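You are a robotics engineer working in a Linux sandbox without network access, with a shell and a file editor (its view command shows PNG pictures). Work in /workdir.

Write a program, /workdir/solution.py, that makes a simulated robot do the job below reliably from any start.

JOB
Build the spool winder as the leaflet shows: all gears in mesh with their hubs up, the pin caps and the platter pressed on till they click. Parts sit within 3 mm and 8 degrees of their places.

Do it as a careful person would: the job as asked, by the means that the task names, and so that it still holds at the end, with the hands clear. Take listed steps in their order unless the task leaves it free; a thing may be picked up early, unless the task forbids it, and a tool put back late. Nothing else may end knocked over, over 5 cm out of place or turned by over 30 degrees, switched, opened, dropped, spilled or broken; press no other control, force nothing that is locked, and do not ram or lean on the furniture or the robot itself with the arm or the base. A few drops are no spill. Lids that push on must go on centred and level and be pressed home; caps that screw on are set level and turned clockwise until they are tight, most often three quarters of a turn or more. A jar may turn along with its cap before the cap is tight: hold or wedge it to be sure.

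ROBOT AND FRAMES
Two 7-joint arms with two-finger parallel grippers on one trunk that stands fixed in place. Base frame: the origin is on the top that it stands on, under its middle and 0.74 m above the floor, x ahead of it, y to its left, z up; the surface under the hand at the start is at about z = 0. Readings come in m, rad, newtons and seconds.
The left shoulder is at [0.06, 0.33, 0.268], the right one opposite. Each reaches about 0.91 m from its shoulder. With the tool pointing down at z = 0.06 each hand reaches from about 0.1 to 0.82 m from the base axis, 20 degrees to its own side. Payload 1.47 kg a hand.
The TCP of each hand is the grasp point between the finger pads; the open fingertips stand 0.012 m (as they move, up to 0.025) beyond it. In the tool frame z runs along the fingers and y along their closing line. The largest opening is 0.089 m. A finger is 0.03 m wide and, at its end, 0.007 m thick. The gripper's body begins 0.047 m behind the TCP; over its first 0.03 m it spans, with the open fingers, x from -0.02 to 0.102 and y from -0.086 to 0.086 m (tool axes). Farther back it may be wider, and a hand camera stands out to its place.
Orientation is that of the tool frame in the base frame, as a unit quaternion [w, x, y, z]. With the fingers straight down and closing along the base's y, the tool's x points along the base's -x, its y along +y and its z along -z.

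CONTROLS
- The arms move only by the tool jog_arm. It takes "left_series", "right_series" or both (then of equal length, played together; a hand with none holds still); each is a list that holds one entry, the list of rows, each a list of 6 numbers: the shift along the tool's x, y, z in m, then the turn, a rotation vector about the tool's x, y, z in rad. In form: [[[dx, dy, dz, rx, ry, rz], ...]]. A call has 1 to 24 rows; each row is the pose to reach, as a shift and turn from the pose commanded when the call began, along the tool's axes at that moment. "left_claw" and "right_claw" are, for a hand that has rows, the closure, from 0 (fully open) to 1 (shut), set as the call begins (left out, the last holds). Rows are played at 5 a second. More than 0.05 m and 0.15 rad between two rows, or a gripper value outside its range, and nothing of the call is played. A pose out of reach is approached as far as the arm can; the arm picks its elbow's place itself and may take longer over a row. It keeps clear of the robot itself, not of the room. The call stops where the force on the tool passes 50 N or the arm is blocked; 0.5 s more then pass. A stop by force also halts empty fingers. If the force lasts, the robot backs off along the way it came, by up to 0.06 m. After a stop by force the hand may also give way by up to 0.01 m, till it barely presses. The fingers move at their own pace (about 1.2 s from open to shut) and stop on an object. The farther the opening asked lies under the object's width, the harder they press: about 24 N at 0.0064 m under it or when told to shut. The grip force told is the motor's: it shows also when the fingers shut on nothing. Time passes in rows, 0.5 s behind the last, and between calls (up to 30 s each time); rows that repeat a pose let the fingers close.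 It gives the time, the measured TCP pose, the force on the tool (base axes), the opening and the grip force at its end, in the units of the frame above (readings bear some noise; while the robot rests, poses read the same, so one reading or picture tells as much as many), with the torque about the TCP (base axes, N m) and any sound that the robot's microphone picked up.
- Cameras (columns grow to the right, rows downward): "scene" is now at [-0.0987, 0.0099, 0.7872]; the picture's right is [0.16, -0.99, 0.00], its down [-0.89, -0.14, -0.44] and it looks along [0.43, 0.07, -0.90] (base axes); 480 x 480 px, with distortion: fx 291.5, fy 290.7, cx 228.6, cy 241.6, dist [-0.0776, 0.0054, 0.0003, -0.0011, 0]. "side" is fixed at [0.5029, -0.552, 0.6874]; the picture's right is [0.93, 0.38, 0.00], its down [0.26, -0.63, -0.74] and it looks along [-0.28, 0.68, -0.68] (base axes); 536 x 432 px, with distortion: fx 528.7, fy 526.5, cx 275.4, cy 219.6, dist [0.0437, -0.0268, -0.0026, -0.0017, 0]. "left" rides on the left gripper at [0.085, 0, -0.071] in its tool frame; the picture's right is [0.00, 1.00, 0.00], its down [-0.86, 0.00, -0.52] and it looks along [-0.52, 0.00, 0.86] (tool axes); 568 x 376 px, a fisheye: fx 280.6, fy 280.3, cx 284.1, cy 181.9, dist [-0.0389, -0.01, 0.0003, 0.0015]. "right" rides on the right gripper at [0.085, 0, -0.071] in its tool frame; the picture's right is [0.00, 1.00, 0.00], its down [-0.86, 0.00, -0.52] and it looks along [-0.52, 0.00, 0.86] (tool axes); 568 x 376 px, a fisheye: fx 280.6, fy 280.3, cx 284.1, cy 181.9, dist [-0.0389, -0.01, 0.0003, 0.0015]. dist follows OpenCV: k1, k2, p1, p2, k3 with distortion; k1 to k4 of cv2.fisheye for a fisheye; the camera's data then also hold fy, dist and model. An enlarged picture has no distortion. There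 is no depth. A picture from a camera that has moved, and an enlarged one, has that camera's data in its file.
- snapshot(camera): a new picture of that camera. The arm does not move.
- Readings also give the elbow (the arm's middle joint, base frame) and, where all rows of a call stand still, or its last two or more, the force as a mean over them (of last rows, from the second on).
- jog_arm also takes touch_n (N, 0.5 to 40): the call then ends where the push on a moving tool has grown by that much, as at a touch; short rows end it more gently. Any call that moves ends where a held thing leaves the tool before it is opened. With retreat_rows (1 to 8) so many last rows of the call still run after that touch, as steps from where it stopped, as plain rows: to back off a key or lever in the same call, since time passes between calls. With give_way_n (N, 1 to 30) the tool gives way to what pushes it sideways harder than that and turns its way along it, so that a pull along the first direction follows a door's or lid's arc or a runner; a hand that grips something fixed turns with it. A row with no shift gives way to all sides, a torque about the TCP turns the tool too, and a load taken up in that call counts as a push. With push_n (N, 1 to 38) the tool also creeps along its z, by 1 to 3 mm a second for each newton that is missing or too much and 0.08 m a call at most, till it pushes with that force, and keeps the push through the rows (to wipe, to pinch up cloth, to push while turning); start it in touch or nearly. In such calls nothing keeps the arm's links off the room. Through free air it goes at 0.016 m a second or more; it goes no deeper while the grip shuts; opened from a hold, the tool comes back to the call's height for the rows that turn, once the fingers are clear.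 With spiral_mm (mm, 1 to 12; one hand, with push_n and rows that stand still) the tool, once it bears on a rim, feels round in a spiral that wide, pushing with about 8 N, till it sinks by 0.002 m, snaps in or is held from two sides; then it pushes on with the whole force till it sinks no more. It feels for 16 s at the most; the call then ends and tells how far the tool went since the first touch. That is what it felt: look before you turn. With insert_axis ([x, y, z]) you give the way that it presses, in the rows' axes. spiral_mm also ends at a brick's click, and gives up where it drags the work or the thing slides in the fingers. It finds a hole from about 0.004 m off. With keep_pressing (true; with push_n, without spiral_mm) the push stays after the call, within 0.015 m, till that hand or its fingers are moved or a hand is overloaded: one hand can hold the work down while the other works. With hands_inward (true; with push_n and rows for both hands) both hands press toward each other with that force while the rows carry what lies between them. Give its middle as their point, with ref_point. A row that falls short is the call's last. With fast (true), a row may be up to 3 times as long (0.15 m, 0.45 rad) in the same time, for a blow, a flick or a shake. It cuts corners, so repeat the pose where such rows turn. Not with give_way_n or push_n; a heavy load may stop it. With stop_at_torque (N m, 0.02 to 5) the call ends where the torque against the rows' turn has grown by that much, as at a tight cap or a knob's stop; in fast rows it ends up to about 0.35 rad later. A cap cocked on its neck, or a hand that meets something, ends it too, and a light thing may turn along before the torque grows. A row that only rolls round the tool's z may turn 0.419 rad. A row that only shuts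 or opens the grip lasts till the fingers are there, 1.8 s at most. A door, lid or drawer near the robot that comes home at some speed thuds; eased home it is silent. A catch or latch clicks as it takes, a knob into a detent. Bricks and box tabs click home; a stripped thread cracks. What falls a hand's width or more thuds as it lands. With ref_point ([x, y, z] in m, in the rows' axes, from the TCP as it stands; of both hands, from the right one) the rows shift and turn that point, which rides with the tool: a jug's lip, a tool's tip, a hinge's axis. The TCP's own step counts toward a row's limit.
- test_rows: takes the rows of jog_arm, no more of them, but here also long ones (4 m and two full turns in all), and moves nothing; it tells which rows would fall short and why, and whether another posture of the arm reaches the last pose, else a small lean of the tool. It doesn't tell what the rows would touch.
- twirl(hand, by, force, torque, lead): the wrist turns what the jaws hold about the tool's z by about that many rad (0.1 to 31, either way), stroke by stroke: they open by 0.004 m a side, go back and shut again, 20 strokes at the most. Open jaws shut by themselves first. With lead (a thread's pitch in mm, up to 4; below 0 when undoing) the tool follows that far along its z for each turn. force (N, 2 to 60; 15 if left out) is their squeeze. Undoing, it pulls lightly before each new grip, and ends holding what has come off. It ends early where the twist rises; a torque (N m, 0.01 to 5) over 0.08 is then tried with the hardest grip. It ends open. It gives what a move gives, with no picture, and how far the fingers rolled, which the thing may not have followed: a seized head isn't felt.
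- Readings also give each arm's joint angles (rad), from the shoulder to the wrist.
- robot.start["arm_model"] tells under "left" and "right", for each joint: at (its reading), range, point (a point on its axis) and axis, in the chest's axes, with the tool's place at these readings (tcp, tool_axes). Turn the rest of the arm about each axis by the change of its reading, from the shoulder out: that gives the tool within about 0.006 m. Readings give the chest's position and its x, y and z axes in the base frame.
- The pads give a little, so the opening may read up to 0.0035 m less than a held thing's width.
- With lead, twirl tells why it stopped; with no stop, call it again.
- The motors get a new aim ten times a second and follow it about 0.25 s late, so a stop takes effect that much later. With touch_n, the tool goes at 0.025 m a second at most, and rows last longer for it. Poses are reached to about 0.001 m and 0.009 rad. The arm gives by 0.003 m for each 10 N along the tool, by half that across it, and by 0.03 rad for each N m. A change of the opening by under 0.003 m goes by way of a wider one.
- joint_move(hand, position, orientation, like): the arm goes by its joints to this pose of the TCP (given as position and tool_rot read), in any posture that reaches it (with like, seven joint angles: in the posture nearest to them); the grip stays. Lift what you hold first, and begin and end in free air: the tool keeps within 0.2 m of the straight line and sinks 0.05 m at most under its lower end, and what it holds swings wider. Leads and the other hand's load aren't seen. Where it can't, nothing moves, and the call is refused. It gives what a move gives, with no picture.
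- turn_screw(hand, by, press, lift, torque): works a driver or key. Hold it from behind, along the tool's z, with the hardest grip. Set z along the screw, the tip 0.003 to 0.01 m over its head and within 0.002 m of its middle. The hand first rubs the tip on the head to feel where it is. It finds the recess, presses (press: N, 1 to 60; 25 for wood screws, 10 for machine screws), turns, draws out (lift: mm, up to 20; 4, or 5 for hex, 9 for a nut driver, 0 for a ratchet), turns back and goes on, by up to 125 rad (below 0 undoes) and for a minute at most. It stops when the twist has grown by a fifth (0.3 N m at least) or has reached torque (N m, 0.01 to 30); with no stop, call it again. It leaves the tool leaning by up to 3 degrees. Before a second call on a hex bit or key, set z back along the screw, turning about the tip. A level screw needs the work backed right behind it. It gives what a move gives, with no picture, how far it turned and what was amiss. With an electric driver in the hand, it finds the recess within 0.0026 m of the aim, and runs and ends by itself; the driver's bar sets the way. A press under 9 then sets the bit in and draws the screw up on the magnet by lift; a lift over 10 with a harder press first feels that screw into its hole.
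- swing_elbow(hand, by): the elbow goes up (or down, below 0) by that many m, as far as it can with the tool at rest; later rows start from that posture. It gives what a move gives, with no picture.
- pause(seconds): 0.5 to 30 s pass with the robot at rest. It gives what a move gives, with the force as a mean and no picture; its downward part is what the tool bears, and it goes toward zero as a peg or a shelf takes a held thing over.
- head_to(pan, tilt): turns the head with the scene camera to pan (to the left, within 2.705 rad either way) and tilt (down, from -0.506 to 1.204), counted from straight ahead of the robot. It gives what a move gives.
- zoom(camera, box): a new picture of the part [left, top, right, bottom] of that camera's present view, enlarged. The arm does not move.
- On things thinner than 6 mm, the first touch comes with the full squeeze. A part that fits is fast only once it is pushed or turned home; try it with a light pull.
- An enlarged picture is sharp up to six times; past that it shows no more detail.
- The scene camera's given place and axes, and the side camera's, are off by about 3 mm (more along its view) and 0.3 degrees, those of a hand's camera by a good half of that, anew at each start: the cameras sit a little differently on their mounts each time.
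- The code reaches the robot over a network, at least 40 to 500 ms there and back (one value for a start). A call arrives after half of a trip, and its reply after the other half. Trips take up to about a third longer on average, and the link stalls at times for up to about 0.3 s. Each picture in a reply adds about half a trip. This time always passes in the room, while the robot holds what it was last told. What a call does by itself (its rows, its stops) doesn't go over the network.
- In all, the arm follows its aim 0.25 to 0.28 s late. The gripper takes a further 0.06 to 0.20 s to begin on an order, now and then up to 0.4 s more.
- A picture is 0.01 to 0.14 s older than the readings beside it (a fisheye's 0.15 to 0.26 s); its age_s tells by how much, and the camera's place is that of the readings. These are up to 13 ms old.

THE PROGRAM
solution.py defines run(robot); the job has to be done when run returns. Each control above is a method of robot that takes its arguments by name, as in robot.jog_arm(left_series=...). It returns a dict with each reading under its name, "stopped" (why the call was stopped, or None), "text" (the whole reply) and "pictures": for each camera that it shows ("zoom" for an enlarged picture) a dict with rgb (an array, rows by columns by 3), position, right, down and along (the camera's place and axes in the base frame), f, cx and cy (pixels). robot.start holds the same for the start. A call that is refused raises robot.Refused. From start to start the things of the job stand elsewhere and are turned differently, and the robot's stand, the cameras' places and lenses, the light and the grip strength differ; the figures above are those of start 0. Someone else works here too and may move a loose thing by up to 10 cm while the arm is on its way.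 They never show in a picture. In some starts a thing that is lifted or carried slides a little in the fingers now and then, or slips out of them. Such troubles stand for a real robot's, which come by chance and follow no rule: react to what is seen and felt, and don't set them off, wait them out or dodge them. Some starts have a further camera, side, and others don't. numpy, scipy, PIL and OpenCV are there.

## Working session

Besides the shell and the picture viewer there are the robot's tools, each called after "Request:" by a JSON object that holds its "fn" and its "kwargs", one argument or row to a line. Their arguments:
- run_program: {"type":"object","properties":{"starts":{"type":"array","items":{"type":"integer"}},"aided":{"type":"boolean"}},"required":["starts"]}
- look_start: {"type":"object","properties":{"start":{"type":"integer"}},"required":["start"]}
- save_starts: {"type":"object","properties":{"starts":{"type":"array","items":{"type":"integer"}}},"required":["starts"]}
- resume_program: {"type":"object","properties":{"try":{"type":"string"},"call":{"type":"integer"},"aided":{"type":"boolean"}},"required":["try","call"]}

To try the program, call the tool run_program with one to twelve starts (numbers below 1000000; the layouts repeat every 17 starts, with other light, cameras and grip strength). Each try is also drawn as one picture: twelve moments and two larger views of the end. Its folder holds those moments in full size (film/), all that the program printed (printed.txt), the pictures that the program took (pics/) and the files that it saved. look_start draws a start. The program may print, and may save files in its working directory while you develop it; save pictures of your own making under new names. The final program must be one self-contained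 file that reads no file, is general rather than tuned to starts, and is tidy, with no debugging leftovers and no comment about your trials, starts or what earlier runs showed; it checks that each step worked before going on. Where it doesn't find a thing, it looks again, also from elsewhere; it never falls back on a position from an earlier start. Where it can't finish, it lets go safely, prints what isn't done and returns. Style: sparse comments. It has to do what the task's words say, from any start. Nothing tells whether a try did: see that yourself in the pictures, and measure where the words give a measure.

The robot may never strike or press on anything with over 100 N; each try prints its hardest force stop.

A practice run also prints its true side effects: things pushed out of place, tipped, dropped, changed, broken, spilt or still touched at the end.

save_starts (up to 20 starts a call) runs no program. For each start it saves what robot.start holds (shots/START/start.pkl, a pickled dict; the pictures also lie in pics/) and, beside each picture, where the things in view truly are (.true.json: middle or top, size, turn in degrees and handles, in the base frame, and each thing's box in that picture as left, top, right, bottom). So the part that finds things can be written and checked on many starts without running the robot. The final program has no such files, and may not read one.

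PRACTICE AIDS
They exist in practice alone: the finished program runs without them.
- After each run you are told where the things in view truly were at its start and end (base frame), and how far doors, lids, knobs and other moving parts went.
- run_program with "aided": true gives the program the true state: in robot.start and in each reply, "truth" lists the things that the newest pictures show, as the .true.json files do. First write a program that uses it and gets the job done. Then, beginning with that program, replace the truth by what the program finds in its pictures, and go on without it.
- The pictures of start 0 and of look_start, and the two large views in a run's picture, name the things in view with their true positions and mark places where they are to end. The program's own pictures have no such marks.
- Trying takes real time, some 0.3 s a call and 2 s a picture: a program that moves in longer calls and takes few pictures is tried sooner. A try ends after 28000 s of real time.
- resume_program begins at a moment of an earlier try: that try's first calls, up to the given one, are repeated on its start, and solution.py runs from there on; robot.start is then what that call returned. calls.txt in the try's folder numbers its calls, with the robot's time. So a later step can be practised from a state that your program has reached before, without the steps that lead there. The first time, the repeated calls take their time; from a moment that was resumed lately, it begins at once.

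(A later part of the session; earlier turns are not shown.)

View /workdir/v/a.png

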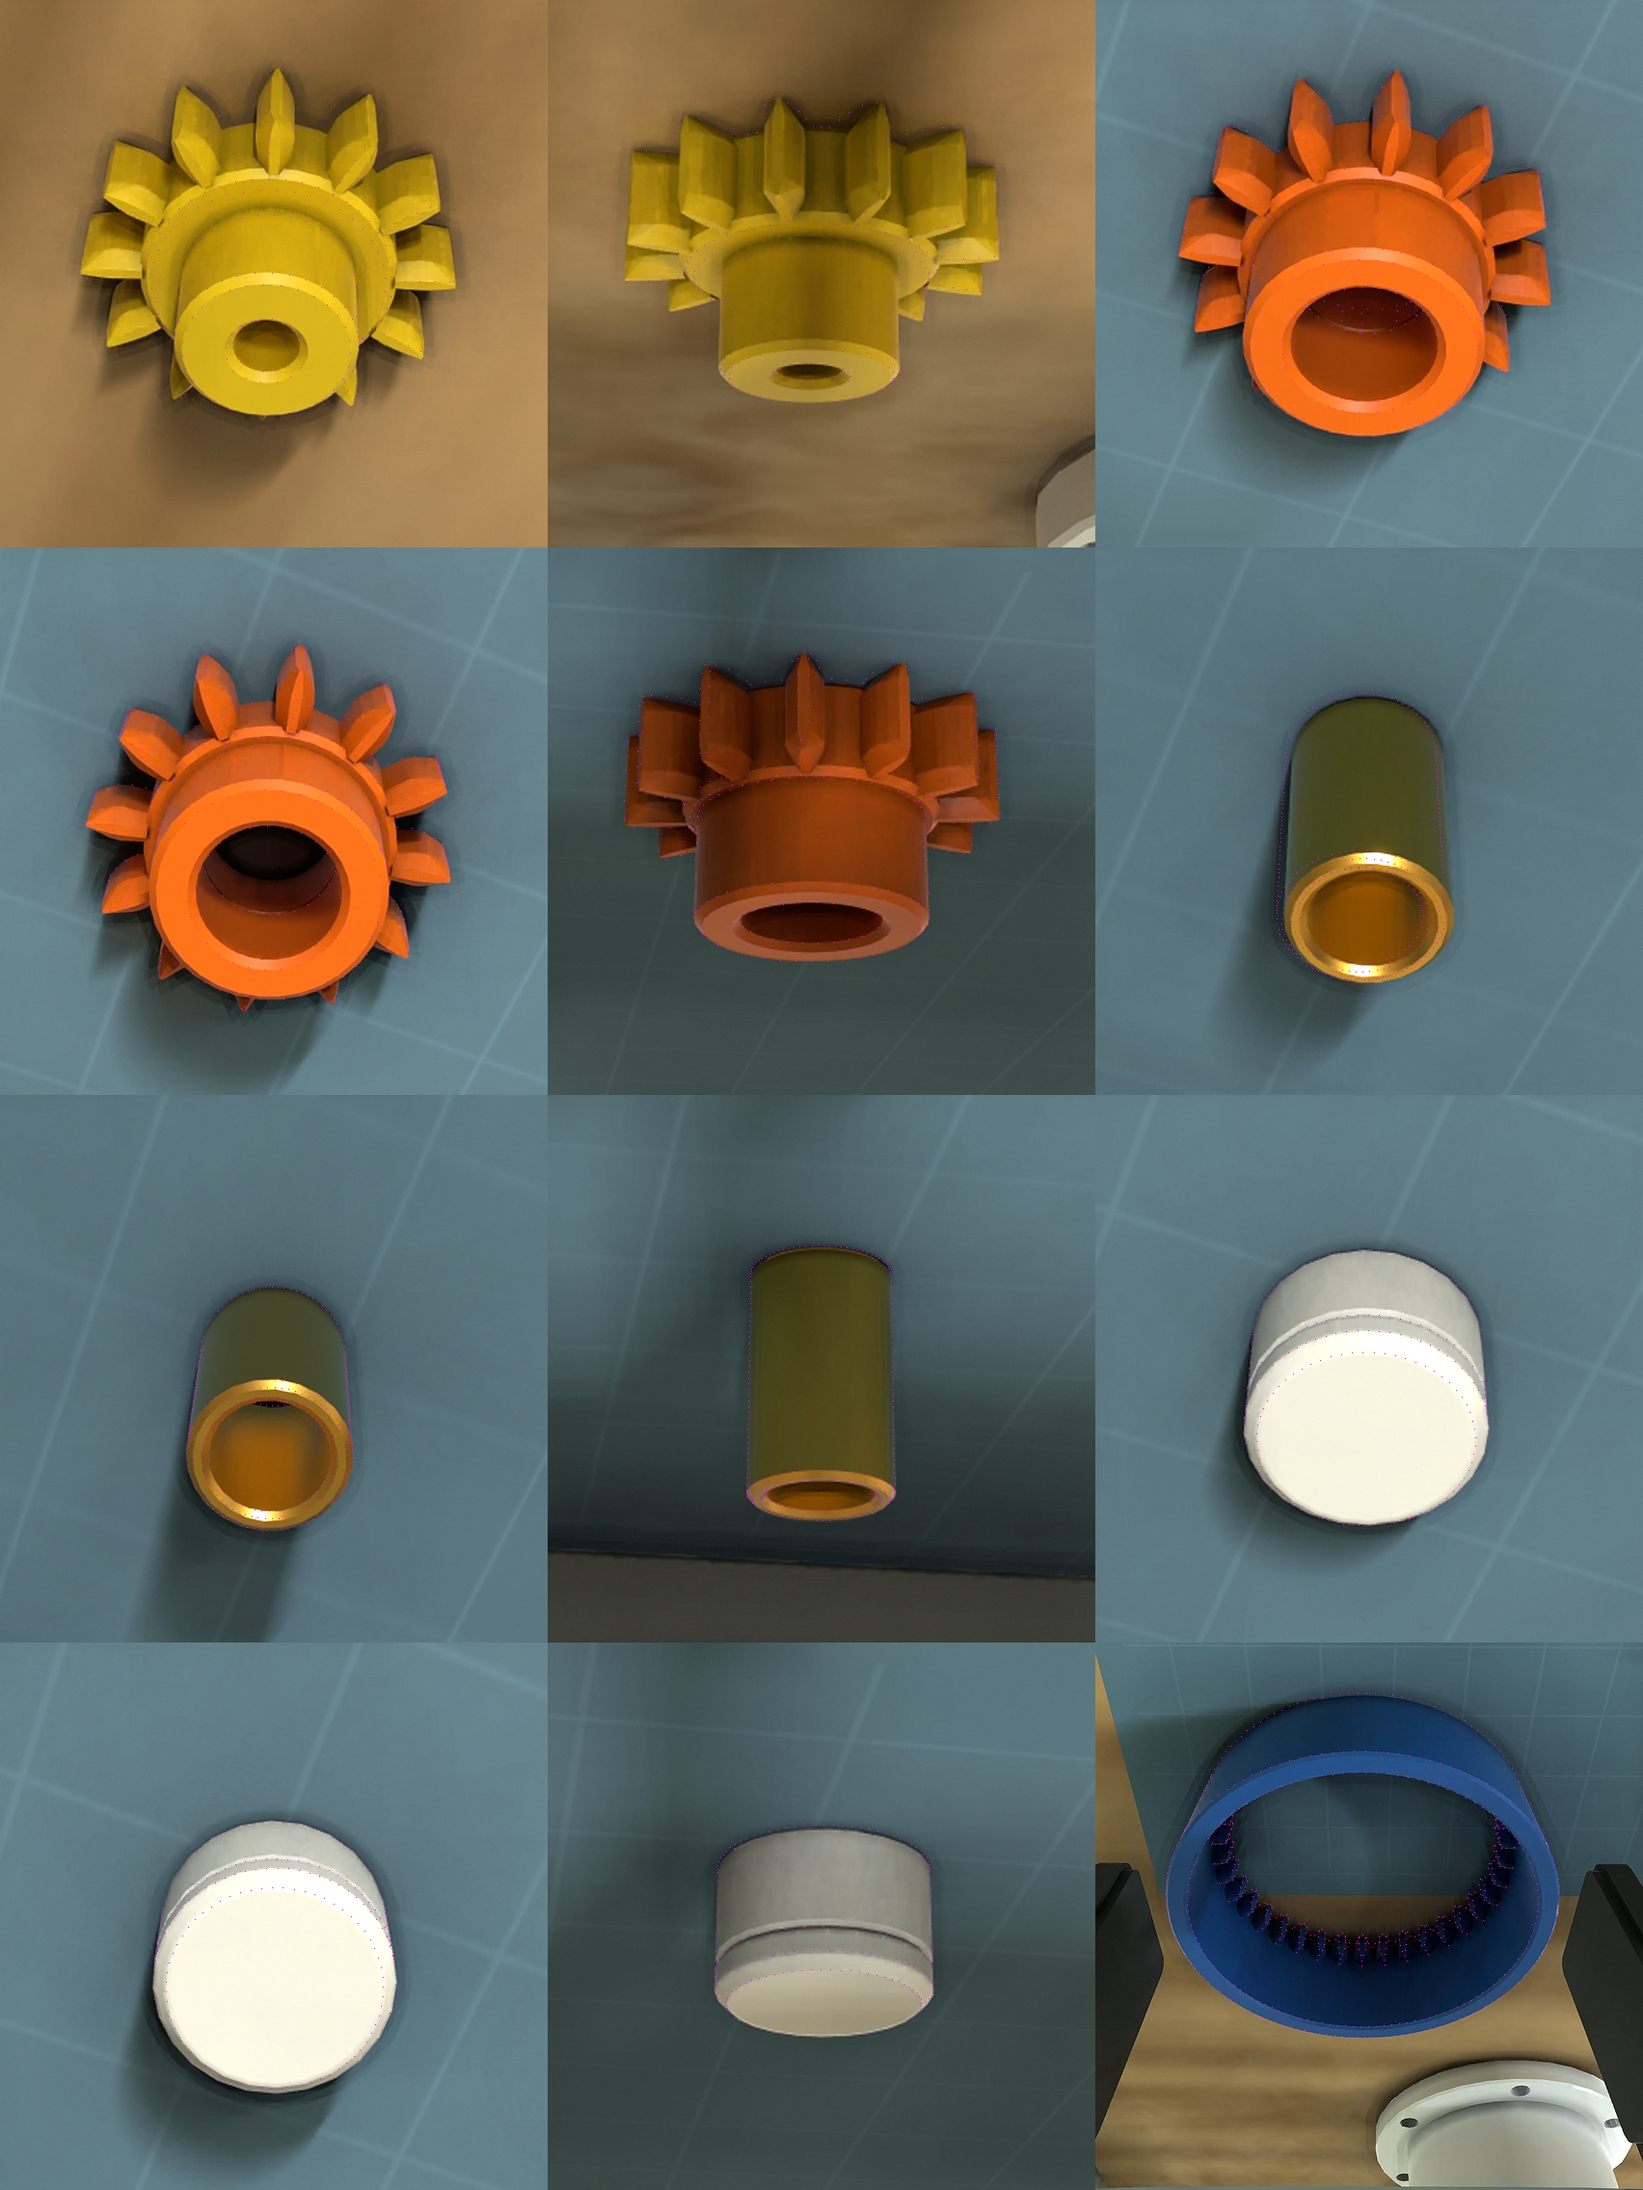

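```bash
cd /workdir; ls; ls src tools exp runs
```

```text
exp
pics
runs
shots
solution.py
src
start0
tools
v
exp:
lib0.py
lib1.py

runs:
002_start0
003_start3
004_start11
005_start11
006_start11

src:
00_head.py
10_shapes.py
20_fit.py

tools:
ba.py
ba2.py
cam.py
dims.py
kin0.py
lay.py
mont.py
summ.py
```

```bash
cd /workdir; cat src/00_head.py src/10_shapes.py src/20_fit.py
```

```text
"""Builds the spool winder: sun gear, bushes, planets, pin caps, ring gear, platter."""

from itertools import product

import cv2
import numpy as np
from scipy.spatial import ConvexHull
from scipy.spatial.transform import Rotation

MM = 0.001
X, Y, Z = np.eye(3)


class Trouble(Exception):
    """A step did not work."""


# ---------------------------------------------------------------- poses (4 x 4)


def wrap(angle, period=2 * np.pi):
    return (angle + period / 2) % period - period / 2


def norm(v):
    return np.linalg.norm(v, axis=-1)


def heading(angle):
    return np.stack([np.cos(angle), np.sin(angle), np.zeros_like(angle)], -1)


def bearing(v):
    return np.arctan2(v[..., 1], v[..., 0])


def shift(v):
    pose = np.eye(4)
    pose[:3, 3] = v
    return pose


def turn(rotvec):
    pose = np.eye(4)
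    pose[:3, :3] = cv2.Rodrigues(np.asarray(rotvec, float))[0]
    return pose


def turn_about(point, rotvec):
    return shift(point) @ turn(rotvec) @ shift(-point)


def inverse(pose):
    out = np.eye(4)
    out[:3, :3] = pose[:3, :3].T
    out[:3, 3] = -pose[:3, 3] @ pose[:3, :3]
    return out


def apply(pose, points):
    return points @ pose[:3, :3].T + pose[:3, 3]


def origin(pose):
    return pose[:3, 3].copy()


def rotvec_of(pose):
    return Rotation.from_matrix(pose[:3, :3]).as_rotvec()


def yaw_of(pose):
    return bearing(pose[:3, 0])


def tilt_of(pose):
    return np.arccos(np.clip(pose[2, 2], -1, 1))


def upright(point, yaw=0.0):
    return shift(point) @ turn(Z * yaw)


def downward(point, yaw, pitch=0.0):
    """Tool pose with the fingers down and the hand camera on the side that yaw points to."""
    return upright(point, yaw) @ turn(X * np.pi) @ turn(Y * pitch)


# ---------------------------------------------------------------- shapes (given in mm)


def along_line(a, b, step):
    n = max(1, round(norm(b - a) / step))
    points = a + np.outer((np.arange(n) + 0.5) / n, b - a)
    return np.hstack([points, np.tile((b - a) / norm(b - a), (n, 1))])


class Lathe:
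    """A turned solid, from its (radius, height) outline."""

    CELL = 0.1 * MM

    def __init__(self, outline, centre=(0, 0, 0)):
        self.outline = np.array(outline) * MM
        self.centre = np.array(centre, float)
        cells = np.round(self.outline / self.CELL).astype(np.int32)
        section = np.zeros(cells.max(0)[::-1] + 3, np.uint8)
        self.section = cv2.erode(cv2.fillPoly(section, [cells], 1), np.ones((3, 3))) > 0
        self.section[0] = False

    def edges(self, eye, step):
        eye, found = eye - self.centre, []
        for (r, z), (r1, z1) in zip(self.outline, np.roll(self.outline, -1, 0)):
            if r > 0:
                a = np.linspace(0, 2 * np.pi, max(16, round(2 * np.pi * r / step)), endpoint=False)
                found.append(np.hstack([heading(a) * r + Z * z, heading(a + np.pi / 2)]))
            if z1 > z and r > 0:
                cos = (r + (r1 - r) * (eye[2] - z) / (z1 - z)) / (norm(eye[:2]) + 1e-9)
                for side in (1, -1) if abs(cos) < 1 else ():
                    out = heading(bearing(eye) + side * np.arccos(cos))
                    found.append(along_line(out * r + Z * z, out * r1 + Z * z1, step))
        return np.vstack(found) + np.r_[self.centre, 0, 0, 0]

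    def contains(self, points):
        points = (points - self.centre) / self.CELL
        row = np.clip(points[:, 2] + 0.5, 0, self.section.shape[0] - 1)
        column = np.minimum(np.hypot(points[:, 0], points[:, 1]) + 0.5, self.section.shape[1] - 1)
        return self.section[row.astype(int), column.astype(int)]


class Block:
    """A convex solid, repeated count times round the z axis."""

    def __init__(self, corners, count=1):
        hull = ConvexHull(np.array(list(corners)) * MM)
        self.planes, self.pitch = np.unique(hull.equations.round(6), axis=0), 2 * np.pi / count
        sharp = [
            hull.points[np.intersect1d(hull.simplices[i], hull.simplices[j])]
            for i, neighbours in enumerate(hull.neighbors)
            for j in neighbours
            if i < j and hull.equations[i, :3] @ hull.equations[j, :3] < 0.8
        ]
        self.lines = [apply(turn(Z * k * self.pitch), line) for k in range(count) for line in sharp]
        self.samples = {}

    def edges(self, _eye, step):
        if step not in self.samples:
            self.samples[step] = np.vstack([along_line(a, b, step) for a, b in self.lines])
        return self.samples[step]

    def contains(self, points):
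        folded = heading(wrap(bearing(points), self.pitch)) * norm(points[:, :2])[:, None] + points * Z
        return (folded @ self.planes[:, :3].T + self.planes[:, 3] < -0.05 * MM).all(1)


class Shape:
    """A rigid thing that stands on z = 0 and looks the same after a turn by pitch."""

    def __init__(self, name, pieces, radius, height, count=0):
        self.name, self.pieces, self.radius, self.height = name, pieces, radius * MM, height * MM
        self.pitch = 2 * np.pi / count if count else 0.0
        self.middle = Z * self.height / 2
        self.reach = np.hypot(self.radius, self.height / 2)

    def edges(self, pose, eye, screens=()):
        """Points and tangents, in the shape's frame, of the edges that show from eye."""
        local = apply(inverse(pose), eye)
        edges = np.vstack([piece.edges(local, min(self.radius / 12, 2.5 * MM)) for piece in self.pieces])
        for shape, at in [(self, pose), *screens]:
            edges = edges[~shape.hides(at, apply(pose, edges[:, :3]), eye)]
        return edges

    def hides(self, pose, points, eye):
        points, eye = apply(inverse(pose), points), apply(inverse(pose), eye)
        rays = (eye - points) / norm(eye - points)[:, None]
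        nearest = ((self.middle - points) * rays).sum(1)
        hidden = norm(points + rays * np.maximum(nearest, 0)[:, None] - self.middle) < self.reach
        depth = np.maximum(nearest[hidden, None] - self.reach, 0.3 * MM) + 2 * self.reach * np.linspace(0, 1, 60) ** 1.5
        probes = (points[hidden, None] + rays[hidden, None] * depth[..., None]).reshape(-1, 3)
        inside = (probes[:, 2] > 0) & (probes[:, 2] < self.height) & (norm(probes[:, :2]) < self.radius)
        inside[inside] = np.any([piece.contains(probes[inside]) for piece in self.pieces], 0)
        hidden[hidden] = inside.reshape(depth.shape).any(1)
        return hidden


def tube(bore, radius, low, high, bevel):
    return Lathe([(bore, low), (radius, low), (radius, high - bevel), (radius - bevel, high),
                  (bore + bevel, high), (bore, high - bevel)])


def teeth(flank, count, eaves=6.6, ridge=9):
    """Teeth with a roof-shaped top, from the (radius, half width) points of a flank."""
    corners = [(r, side * w, z) for r, w in flank for side in (1, -1) for z in (0, eaves)]
    return Block(corners + [(flank[0][0], 0, ridge), (flank[-1][0], 0, ridge)], count)


# ---------------------------------------------------------------- fitting shapes to pictures


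class View:
    """An enlarged picture; mount is the camera's error (shift, turn) in its own axes."""

    def __init__(self, picture, mount=np.zeros(6), screens=()):
        self.rgb, self.mount, self.screens = np.asarray(picture["rgb"]), mount, list(screens)
        self.focal, self.centre = picture["f"], np.array([picture["cx"], picture["cy"]])
        self.told = camera_pose(picture)
        self.log = np.log(self.rgb.astype(np.float32) + 12)
        self.slopes = {}

    @property
    def pose(self):
        return self.told @ shift(self.mount[:3]) @ turn(self.mount[3:])

    def project(self, points):
        local = apply(inverse(self.pose), points)
        return local[..., :2] / np.maximum(local[..., 2:], MM) * self.focal + self.centre

    def on_level(self, pixels, z):
        """Where the rays through these pixels meet the height z."""
        flat = (np.asarray(pixels, float) - self.centre) / self.focal
        rays = np.concatenate([flat, np.ones_like(flat[..., :1])], -1) @ self.pose[:3, :3].T
        return origin(self.pose) + rays * (z - self.pose[2, 3]) / np.minimum(rays[..., 2:], -1e-3)

    def shows(self, pixels, border=4):
        return ((pixels > border) & (pixels < np.array(self.rgb.shape[1::-1]) - 1 - border)).all(-1)

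    def pixel_size(self, point):
        return max(apply(inverse(self.pose), point)[2], 0.02) / self.focal

    def slope(self, blur):
        """Colour gradient along columns and rows, scaled to the height of a step edge."""
        if blur not in self.slopes:
            smooth = cv2.GaussianBlur(self.log, (0, 0), blur)
            self.slopes[blur] = [cv2.Sobel(smooth, -1, *d, scale=0.31 * np.hypot(blur, 1)) for d in ((1, 0), (0, 1))]
        return self.slopes[blur]

    def outline(self, shape, pose):
        """The visible edge points of a shape, with their pixels and their normals in the picture."""
        edges = shape.edges(pose, origin(self.pose), [s for s in self.screens if not same_thing(s, shape, pose)])
        pixels = self.project(apply(pose, edges[:, :3]))
        ahead = self.project(apply(pose, edges[:, :3] + 0.1 * MM * edges[:, 3:])) - pixels
        normals = ahead[:, ::-1] * [1, -1] / (norm(ahead)[:, None] + 1e-12)
        seen = self.shows(pixels)
        return edges[seen, :3], pixels[seen], normals[seen]


def same_thing(screen, shape, pose):
    return screen[0] is shape and norm(origin(screen[1]) - origin(pose)) < 1.4 * shape.radius


def camera_pose(picture):
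    pose = shift(picture["position"])
    pose[:3, :3] = Rotation.from_matrix(np.array([picture[k] for k in ("right", "down", "along")]).T).as_matrix()
    return pose


def sample(image, pixels):
    return cv2.remap(image, pixels.astype(np.float32), None, cv2.INTER_LINEAR)


def search(view, shape, pose, span, swing=0.0, ways=(X, Y)):
    """The pose within span along two ways, and within swing about its axis, whose outline fits best."""
    size = view.pixel_size(origin(pose))
    blur = round(max(1.2, span / size / 10), 1)
    gx, gy = view.slope(blur)
    power = (gx * gx + gy * gy).sum(2) + CONTRAST**2
    lie = np.dstack([(gx * gx - gy * gy).sum(2) / power, 2 * (gx * gy).sum(2) / power])
    steps = np.linspace(-span, span, 2 * int(np.ceil(span / size / blur)) + 1)
    moves = np.array(list(product(steps, steps)))
    turns = int(min(8, np.ceil(swing * shape.radius / size / blur / 1.5)))
    best = (-1, pose)
    for angle in np.linspace(-swing, swing, 2 * turns + 1):
        trial = pose @ turn(Z * angle)
        points, pixels, normals = view.outline(shape, trial)
        if len(points) < 20:
            continue
        flow = np.array([view.project(apply(trial, points) + way * MM) - pixels for way in ways]) / MM
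        seen = sample(lie, pixels + np.tensordot(moves, flow, 1))
        wanted = np.stack([normals[:, 0] ** 2 - normals[:, 1] ** 2, 2 * normals.prod(1)], 1)
        scores = seen.reshape(len(moves), -1) @ wanted.ravel().astype(np.float32) / len(points)
        if scores.max() > best[0]:
            best = (scores.max(), shift(moves[scores.argmax()] @ np.array(ways)) @ trial)
    if blur > 2.5:
        return search(view, shape, best[1], 2 * blur * size, min(swing, 3 * blur * size / shape.radius), ways)
    return best[1]


def match_edges(view, shape, pose, reach):
    """Pairs each outline point with the picture's nearest edge; the weights tell how clear that is."""
    points, pixels, normals = view.outline(shape, pose)
    if len(points) < 20:
        return points, pixels, normals, np.zeros(len(points))
    offsets = np.arange(-reach - 0.5, reach + 1, 0.5)
    gx, gy = (sample(g, pixels[:, None] + normals[:, None] * offsets[:, None]) for g in view.slope(1.0))
    nx, ny = normals.T[:, :, None, None]
    across, along = norm(gx * nx + gy * ny), norm(gx * ny - gy * nx)[:, 1:-1]
    before, here, after = across[:, :-2], across[:, 1:-1], across[:, 2:]
    clear = np.maximum(here**2 - 4 * along**2, 0) / (here**2 + CONTRAST**2) * (here >= before) * (here > after)
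    peak = offsets[1:-1] + 0.25 * np.clip((after - before) / np.maximum(2 * here - before - after, 1e-6), -1, 1)
    pick = np.arange(len(points)), (clear * np.exp(-1.5 * (peak / reach) ** 2)).argmax(1)
    return points, pixels + normals * peak[pick][:, None], normals, clear[pick]


def refine(views, shape, pose, freedoms, calibrate=False):
    """Least-squares fit along freedoms, rows of (shift, turn) as large as they may be expected to be.

    Returns the pose and the share of the outline that lies on edges. With calibrate, the mount
    that the views share is fitted too.
    """
    freedoms, pivot, mount = np.array(freedoms), apply(pose, shape.middle), views[0].mount
    count = len(freedoms)
    x = np.r_[np.zeros(count), mount / MOUNT_SPREAD if calibrate else []]

    def posed(x):
        if calibrate:
            mount[:] = x[count:] * MOUNT_SPREAD
        move = x[:count] @ freedoms
        return shift(move[:3]) @ turn_about(pivot, move[3:]) @ pose

    def misses(x, matches):
        at = posed(x)
        return np.concatenate([((view.project(apply(at, points)) - pixels) * normals).sum(1)
                               for view, (points, pixels, normals, _) in zip(views, matches)])

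    for reach in (4, 3, 2, 2):
        matches = [match_edges(view, shape, posed(x), reach) for view in views]
        clear = np.concatenate([match[3] for match in matches])
        for _ in range(3):
            miss = misses(x, matches)
            slopes = np.array([misses(x + 0.01 * unit, matches) - miss for unit in np.eye(len(x))]) / 0.01
            weighted = slopes * clear / (1 + (3 * miss / reach) ** 2) / 10
            x = x - np.linalg.solve(weighted @ slopes.T + np.eye(len(x)), weighted @ miss + x)
    quality = (clear * np.exp(-0.5 * (misses(x, matches) / 1.2) ** 2)).sum() / max(len(clear), 20)
    return posed(x), quality


def sliding(shape, spread=3 * MM):
    """The freedoms of a thing that rests on something level."""
    spin = [np.r_[0, 0, 0, Z * spread / shape.radius]] if shape.pitch else []
    return [np.r_[X * spread, 0, 0, 0], np.r_[Y * spread, 0, 0, 0], *spin]


def locate(view, shape, pose, span, swing=None):
    """Finds a resting thing near a pose; returns its pose and the quality of the fit."""
    pose = search(view, shape, pose, span, shape.pitch / 2 if swing is None else swing)
    return refine([view], shape, pose, sliding(shape))
```

```bash
cd /workdir; cat exp/lib1.py; cat tools/dims.py; cat tools/lay.py tools/cam.py tools/mont.py
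```

```text
import numpy as np, cv2, pickle, time
from scipy.spatial.transform import Rotation as Rot
np.set_printoptions(precision=4, suppress=True, linewidth=170)
LIM = np.array([[-3.05433, 3.05433], [-2.02458, 2.05949], [-3.05433, 3.05433], [-0.05236, 3.15905], [-3.05433, 3.05433], [-1.65806, 3.10669], [-3.05433, 3.05433]])
def rz(a): return Rot.from_rotvec([0, 0, a]).as_matrix()
def ry(a): return Rot.from_rotvec([0, a, 0]).as_matrix()
def rx(a): return Rot.from_rotvec([a, 0, 0]).as_matrix()
def wrap(a): return (a + np.pi) % (2 * np.pi) - np.pi
def down(yaw, pitch=0): return rz(yaw) @ np.diag([1., -1, -1]) @ ry(pitch)
UP = np.array([.0525, 0, .293]); FO = np.array([-.0775, 0, .3425]); HA = np.array([-.076, 0, .2468])
def ik(side, p, R, q7):
    S = np.array([.06, .33 if side == "left" else -.33, .268])
    R6 = R @ rz(np.pi - q7); w = p - R6 @ HA - S
    c = (w @ w - UP @ UP - FO @ FO) / 2 / np.linalg.norm(UP) / np.linalg.norm(FO)
    if abs(c) > 1: return []
    q4 = np.arccos(c) + np.arctan2(UP[0], UP[2]) - np.arctan2(FO[0], FO[2])
    d = ry(-q4) @ UP + FO; v = R6.T @ w; c = d[2] / np.hypot(v[0], v[2])
    if abs(c) > 1: return []
    out = []
    for sg in (1, -1):
        q6 = wrap(np.arctan2(-v[0], v[2]) + sg * np.arccos(c)); u = ry(q6) @ v
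        q5 = wrap(np.arctan2(d[1], d[0]) - np.arctan2(u[1], u[0]))
        R3 = R6 @ ry(-q6) @ rz(-q5) @ ry(-q4)
        for s2 in (1, -1):
            q = np.array([np.arctan2(s2 * R3[1, 2], s2 * R3[0, 2]), s2 * np.arccos(R3[2, 2]), np.arctan2(s2 * R3[2, 1], -s2 * R3[2, 0]), q4, q5, q6, wrap(q7)])
            if (q > LIM[:, 0]).all() and (q < LIM[:, 1]).all(): out.append(q)
    return out
LOG = []
class H:
    def __init__(s, robot, side):
        s.robot, s.side, s.r = robot, side, robot.start
        s.sg = np.array([-1, 1, -1, 1, -1, 1, -1]) if side == "left" else np.ones(7)
        s.S = np.array([.06, .33 if side == "left" else -.33, .268])
    def pose(s):
        q = s.r[s.side + "_tool_rot"]
        return np.array(s.r[s.side + "_position"]), Rot.from_quat([*q[1:], q[0]]).as_matrix()
    @property
    def p(s): return s.pose()[0]
    @property
    def R(s): return s.pose()[1]
    @property
    def q(s): return np.array(s.r[s.side + "_joint angles"]) * s.sg
    def az(s, p): return np.arctan2(p[1] - s.S[1], p[0] - s.S[0])
    def say(s, tag, p, R):
        pm, Rm = s.pose()
        print(tag, "t=%.1f" % s.r["time_s"], s.side[0], pm, "err", np.round((pm - p) * 1e3, 1), np.round(Rot.from_matrix(R.T @ Rm).as_rotvec(), 3), "F", s.r[s.side + "_contact_force"], "T", s.r[s.side + "_ft_torque"], "w", s.r[s.side + "_gripper_width"], s.r[s.side + "_finger_force"], s.r["stopped"], np.round(s.q, 2), {k: v for k, v in s.r.items() if not k.startswith(("left", "right", "chest", "head")) and k not in ("text", "truth", "pictures", "stopped", "time_s")} or "")
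    def jm(s, p, R, phi=0):
        p = np.array(p, float)
        yaw = np.arctan2(R[0, 1], -R[1, 1])
        qs = ik(s.side, p, R, s.az(p) + phi - yaw)
        if not qs: print("no ik", p); return False
        q = min(qs, key=lambda q: abs(q[2]) + abs(q[1]))
        x = Rot.from_matrix(R).as_quat()
        try:
            s.r = s.robot.joint_move(hand=s.side, position=p.tolist(), orientation=[x[3], *x[:3]], like=(q * s.sg).tolist())
        except s.robot.Refused as e:
            print("refused", p, np.round(q, 2), e); return False
        s.say("jm", p, R)
        if abs(q - s.q).max() > .03: print("    wanted", np.round(q, 2))
        return True
    def rows(s, p, R, step=0.04, turn=0.14):
        d = s.R.T @ (np.array(p) - s.p); w = Rot.from_matrix(s.R.T @ R).as_rotvec()
        n = int(max(1, np.ceil(np.linalg.norm(d) / step), np.ceil(np.linalg.norm(w) / turn)))
        return [[float(v) for v in (*(d * k / n), *(w * k / n))] for k in range(1, n + 1)]
    def jog(s, rows, claw=None, **kw):
        kw[s.side + "_series"] = [rows]
        if claw is not None: kw[s.side + "_claw"] = claw
        s.r = s.robot.jog_arm(**kw); return s.r
    def go(s, p, R=None, claw=None, step=0.04, hold=0, **kw):
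        R = s.R if R is None else R
        rows = s.rows(p, R, step); rows += [rows[-1]] * hold
        s.jog(rows, claw, **kw); s.say("go", p, R); return s.r
    def grip(s, w, n=1):
        p, R = s.pose(); s.jog([[0.] * 6] * n, float(np.clip(1 - w / .089, 0, 1))); s.say("grip %.3f" % w, p, R)
    def cam(s):
        p, R = s.pose(); a = np.radians(31.2)
        return p + R @ [0.085, 0, -0.071], R @ np.array([[0, 1, 0], [-np.cos(a), 0, -np.sin(a)], [-np.sin(a), 0, np.cos(a)]]).T
    def zoom(s, pt, half, tag=""):
        c, C = s.cam(); v = C.T @ (np.array(pt) - c)
        r = np.hypot(v[0], v[1]); th = np.arctan2(r, v[2]); td = th * (1 - 0.0389 * th**2 - 0.01 * th**4)
        u = np.array([284.1, 181.9]) + 280.5 * td * v[:2] / max(r, 1e-9); h = 280.5 * half / np.linalg.norm(v)
        box = [int(max(0, u[0] - h)), int(max(0, u[1] - h)), int(min(568, u[0] + h)), int(min(376, u[1] + h))]
        try: r = s.robot.zoom(camera=s.side, box=box)
        except s.robot.Refused as e: print("zoom refused", box, e); return
        d = dict(r["pictures"]["zoom"]); d.update(tag=tag, side=s.side, p=s.p, R=s.R, q=s.q, w=s.r[s.side + "_gripper_width"], pt=np.array(pt), rd={k: v for k, v in r.items() if k not in ("pictures", "text")}); LOG.append(d)
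        return r
def things(robot, name): return [t for t in robot.start["truth"] if t["name"] == name]
def run(robot):
    try: main(robot)
    finally: pickle.dump(LOG, open("log.pkl", "wb"))
import pickle,sys,time
exec(open('/workdir/src/00_head.py').read()+open('/workdir/src/10_shapes.py').read()+open('/workdir/src/20_fit.py').read())
from mont import mont
np.set_printoptions(precision=2,suppress=True,linewidth=170)
CONTRAST=.1; MOUNT_SPREAD=np.array([.002]*3+[.003]*3)
L=pickle.load(open('/workdir/v/cal5.pkl','rb'))
def gear(d): 
    c=[(r,s*w,z) for r,w in [(10.5,d['w0']),(d['r1'],d['w1']),(d['r2'],d['w2'])] for s in(1,-1) for z in (0,d['eav'])]+[(10.5,0,d['rid']),(d['r3'],0,d['rid'])]
    return Shape('g',[tube(d['bore'],d['hub'],d['bh'],d['h'],d['bev']),Lathe([(d['hub'],0),(d['body'],0),(d['body'],d['bh']-d['bev']),(d['body']-d['bev'],d['bh']),(d['hub'],d['bh'])]),Block(c,12)],18,20,12)
G=dict(w0=1,r1=13.5,w1=1.5,r2=17,w2=.25,r3=16.5,eav=7,rid=9,bh=9,h=19,bev=.7,body=11.4)
def base(d):
    pins=[Lathe([(0,d['z']),(d['pr'],d['z']),(d['pr'],d['pz']),(d['tr'],d['tz']),(0,d['tz'])],heading(a)*.03) for a in np.radians([60,180,300])]
    sh=Lathe([(0,d['z']),(d['sr'],d['z']),(d['sr'],d['sz']),(d['str'],d['stz']),(0,d['stz'])])
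    return Shape('b',[Block(product((-d['x'],d['x']),(-d['y'],d['y']),(d['z']-.7,d['z']))),sh,*pins],94,82,1)
M={'sun':(gear,dict(G,bore=2.7,hub=8),[19,20],(.171,.241)),
 'planet':(gear,dict(G,bore=6,hub=10),[21,22,23],(.342,-.147)),
 'bush':(lambda d:Shape('b',[tube(d['bore'],d['r'],d['lo'],d['h'],d['bev'])],6,21),dict(bore=4.2,r=5.75,h=20,bev=.5,lo=.3),[24,25,26],(.316,.031)),
 'cap':(lambda d:Shape('c',[Lathe([(0,0),(d['r'],0),(d['r'],d['g']),(d['r'],d['z1']),(d['r1'],d['h']),(0,d['h'])])],9.3,13),dict(r=9,g=7.5,z1=11,r1=8,h=12),[27,28,29],(.409,-.145)),
 'ring':(lambda d:Shape('r',[Lathe([(d['ri'],0),(d['r'],0),(d['r'],d['z1']),(d['r1'],d['h']),(d['r2'],d['h']),(d['ri'],d['z2'])]),teeth([(d['t0'],d['w0']),(d['ri']+.3,d['w1'])],36,d['eav'],d['rid'])],55,35,36),dict(ri=49,r=53.5,z1=33,r1=52.5,h=34,r2=50,z2=33,t0=43,w0=.6,w1=2,eav=7,rid=9),[14],(.243,.399)),
 'platter':(lambda d:Shape('p',[Lathe([(d['ri'],d['z0']),(d['r'],d['z0']),(d['r'],d['z1']),(d['ri'],d['z1'])]),Lathe([(0,d['z1']),(d['hub'],d['z1']),(d['hub'],d['z2']),(d['top'],d['h']),(0,d['h'])]),Block(product((20,45),(-d['w'],d['w']),(d['z0'],d['z1'])),6)],62,49,6),dict(ri=43.5,r=61,z0=5,z1=8,hub=25,z2=40,top=22,h=48,w=5),[10,11,12],(.402,.396)),
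 'base':(base,dict(z=52,x=66,y=66,pr=4,pz=78,tr=2.7,tz=81,sr=2.5,sz=70,str=1.4,stz=72),[0,2,3,4,5,6,7,8,9],(.31,.1713))}
ims=[]
for name in sys.argv[1:]:
    mk,d,idx,c=M[name];V=[View(L[i]) for i in idx];sh=mk(d)
    t=time.time();pose,q=locate(V[0],sh,upright([*c,0],-.019),.004,.02 if name=='base' else None);print(name,origin(pose)*1e3,np.degrees(yaw_of(pose)),q,time.time()-t)
    poses=[locate(v,sh,pose,.001,0)[0] for v in V]
    def score(d):
        sh=mk(d);s=0
        for v,p in zip(V,poses):
            P,px,n=v.outline(sh,p);gx,gy=(sample(g,px[:,None])[:,0] for g in v.slope(1.0));a=norm(gx*n[:,:1]+gy*n[:,1:]);s+=np.sqrt(a).mean()
        return s
    for st in(1,.5,.5,.25,.25,.1,.1):
        b=score(d)
        for k in d:
            if k in('h','tz') or (st>.4 and name in('bush','sun','planet','cap') and k in('bev','w2','bore','r','lo')): continue
            for sg in(1,-1):
                e=dict(d);e[k]=round(e[k]+sg*st,2)
                if e[k]<=0: continue
                s=score(e)
                if s>b:b,d=s,e;break
        sh=mk(d);pose,q=refine(V,sh,pose,sliding(sh)+[np.r_[0,0,.001,0,0,0]]);R=[refine([v],sh,pose,sliding(sh,.0003)) for v in V];poses=[r[0] for r in R]
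    print(d,origin(pose)*1e3,[(origin(r[0])[:2]*1e3,round(float(r[1]),2)) for r in R])
    for v,p in list(zip(V,poses))[:3]:
        a=cv2.resize(v.rgb[...,::-1],None,fx=1,fy=1).copy()
        for u in v.outline(sh,p)[1]: a[int(u[1]+.5),int(u[0]+.5)]=(255,0,255)
        ims.append(a)
mont(ims,'/workdir/v/a.png',3,gain=1.3)
import json,pickle,glob,numpy as np,cv2
def truth(s):
    th={}
    for f in glob.glob(f'/workdir/shots/{s}/pics/*.true.json'):
        for t in json.load(open(f))['things']:
            th[(t['name'],tuple(t['centre']))]=t
    return list(th.values())
if __name__=="__main__":
  ims=[]
  col={'bronze bush':(0,90,150),'pin cap':(255,255,255),'planet gear':(0,100,255),'sun gear':(0,230,255),'ring gear':(255,50,0),'spool platter':(0,200,0),'winder base':(160,160,160)}
  for s in range(17):
    S=400
    im=np.full((int(0.85*S),int(1.15*S),3),50,np.uint8)
    P=lambda x,y:(int((0.72-y)*S),int((0.77-x)*S))
    for y in(.33,-.33): cv2.circle(im,P(.06,y),int(.063*S),(200,200,200),1)
    cv2.circle(im,P(0,0),int(.05*S),(200,200,200),1)
    for t in truth(s):
        x,y,_=t['centre'];a=np.radians(t['yaw']);w,h,_=t['size']
        c=col.get(t['name'],(200,0,200))
        if t['name'] in col and t['name']!='winder base': cv2.circle(im,P(x,y),int(w/2*S+.5),c,-1)
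        else:
            R=np.array([[np.cos(a),-np.sin(a)],[np.sin(a),np.cos(a)]])
            cv2.polylines(im,[np.array([P(*(R@[i*w/2,j*h/2]+[x,y])) for i,j in((1,1),(1,-1),(-1,-1),(-1,1))])],True,c,1)
    cv2.putText(im,str(s),(5,20),0,.7,(255,255,255),1); cv2.rectangle(im,(0,0),(im.shape[1]-1,im.shape[0]-1),(0,0,0),2)
    ims.append(im)
  from mont import mont
  mont(ims,'v/a.png',4)
import json,numpy as np,cv2
def load(f):
    d=json.load(open(f.replace('.png','.json'))); d['rgb']=cv2.imread(f)[...,::-1].copy(); return d
def proj(d,P):
    C=np.array([d['right'],d['down'],d['along']]); v=(np.asarray(P,float)-d['position'])@C.T
    x,y,z=v[...,0],v[...,1],v[...,2]
    if d.get('model')=='fisheye':
        r=np.hypot(x,y)+1e-12;t=np.arctan2(r,z);k=d['dist'];s=t*(1+k[0]*t**2+k[1]*t**4+k[2]*t**6+k[3]*t**8)/r;x=x*s;y=y*s
    else:
        x=x/z;y=y/z
        if d.get('model')=='radial':
            k1,k2,p1,p2,k3=d['dist'];r=x*x+y*y;s=1+k1*r+k2*r*r
            x,y=x*s+2*p1*x*y+p2*(r+2*x*x),y*s+p1*(r+2*y*y)+2*p2*x*y
    return np.stack([d['f']*x+d['cx'],d.get('fy',d['f'])*y+d['cy']],-1)
def ortho(d,x0,x1,y0,y1,res,z=0):
    X,Y=np.meshgrid(np.arange(x1,x0,-res),np.arange(y1,y0,-res),indexing='ij')
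    uv=proj(d,np.stack([X,Y,X*0+z],-1)).astype(np.float32)
    return cv2.remap(d['rgb'],uv[...,0],uv[...,1],cv2.INTER_LINEAR)
import sys, cv2, numpy as np
def mont(files, out, cols=3, size=None, rot=False, gain=1.0, label=True):
    ims=[]
    for f in files:
        im=cv2.imread(f) if isinstance(f,str) else f
        if rot: im=im[::-1,::-1].copy()
        if size: im=cv2.resize(im,(size,int(size*im.shape[0]/im.shape[1])),interpolation=cv2.INTER_AREA if size<im.shape[1] else cv2.INTER_CUBIC)
        im=np.clip(im.astype(float)*gain,0,255).astype(np.uint8)
        if label and isinstance(f,str): cv2.putText(im,f[-28:],(3,12),0,0.4,(0,255,255),1)
        ims.append(im)
    h=max(i.shape[0] for i in ims); w=max(i.shape[1] for i in ims)
    rows=(len(ims)+cols-1)//cols
    M=np.zeros((rows*h,cols*w,3),np.uint8)
    for k,i in enumerate(ims):
        M[k//cols*h:k//cols*h+i.shape[0],k%cols*w:k%cols*w+i.shape[1]]=i
    cv2.imwrite(out,M)
if __name__=="__main__":
    import argparse
    p=argparse.ArgumentParser(); p.add_argument('files',nargs='+'); p.add_argument('-o',default='/workdir/v/m.png'); p.add_argument('-c',type=int,default=3); p.add_argument('-s',type=int); p.add_argument('-r',action='store_true'); p.add_argument('-g',type=float,default=1.0)
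    a=p.parse_args(); mont(a.files,a.o,a.c,a.s,a.r,a.g)
```

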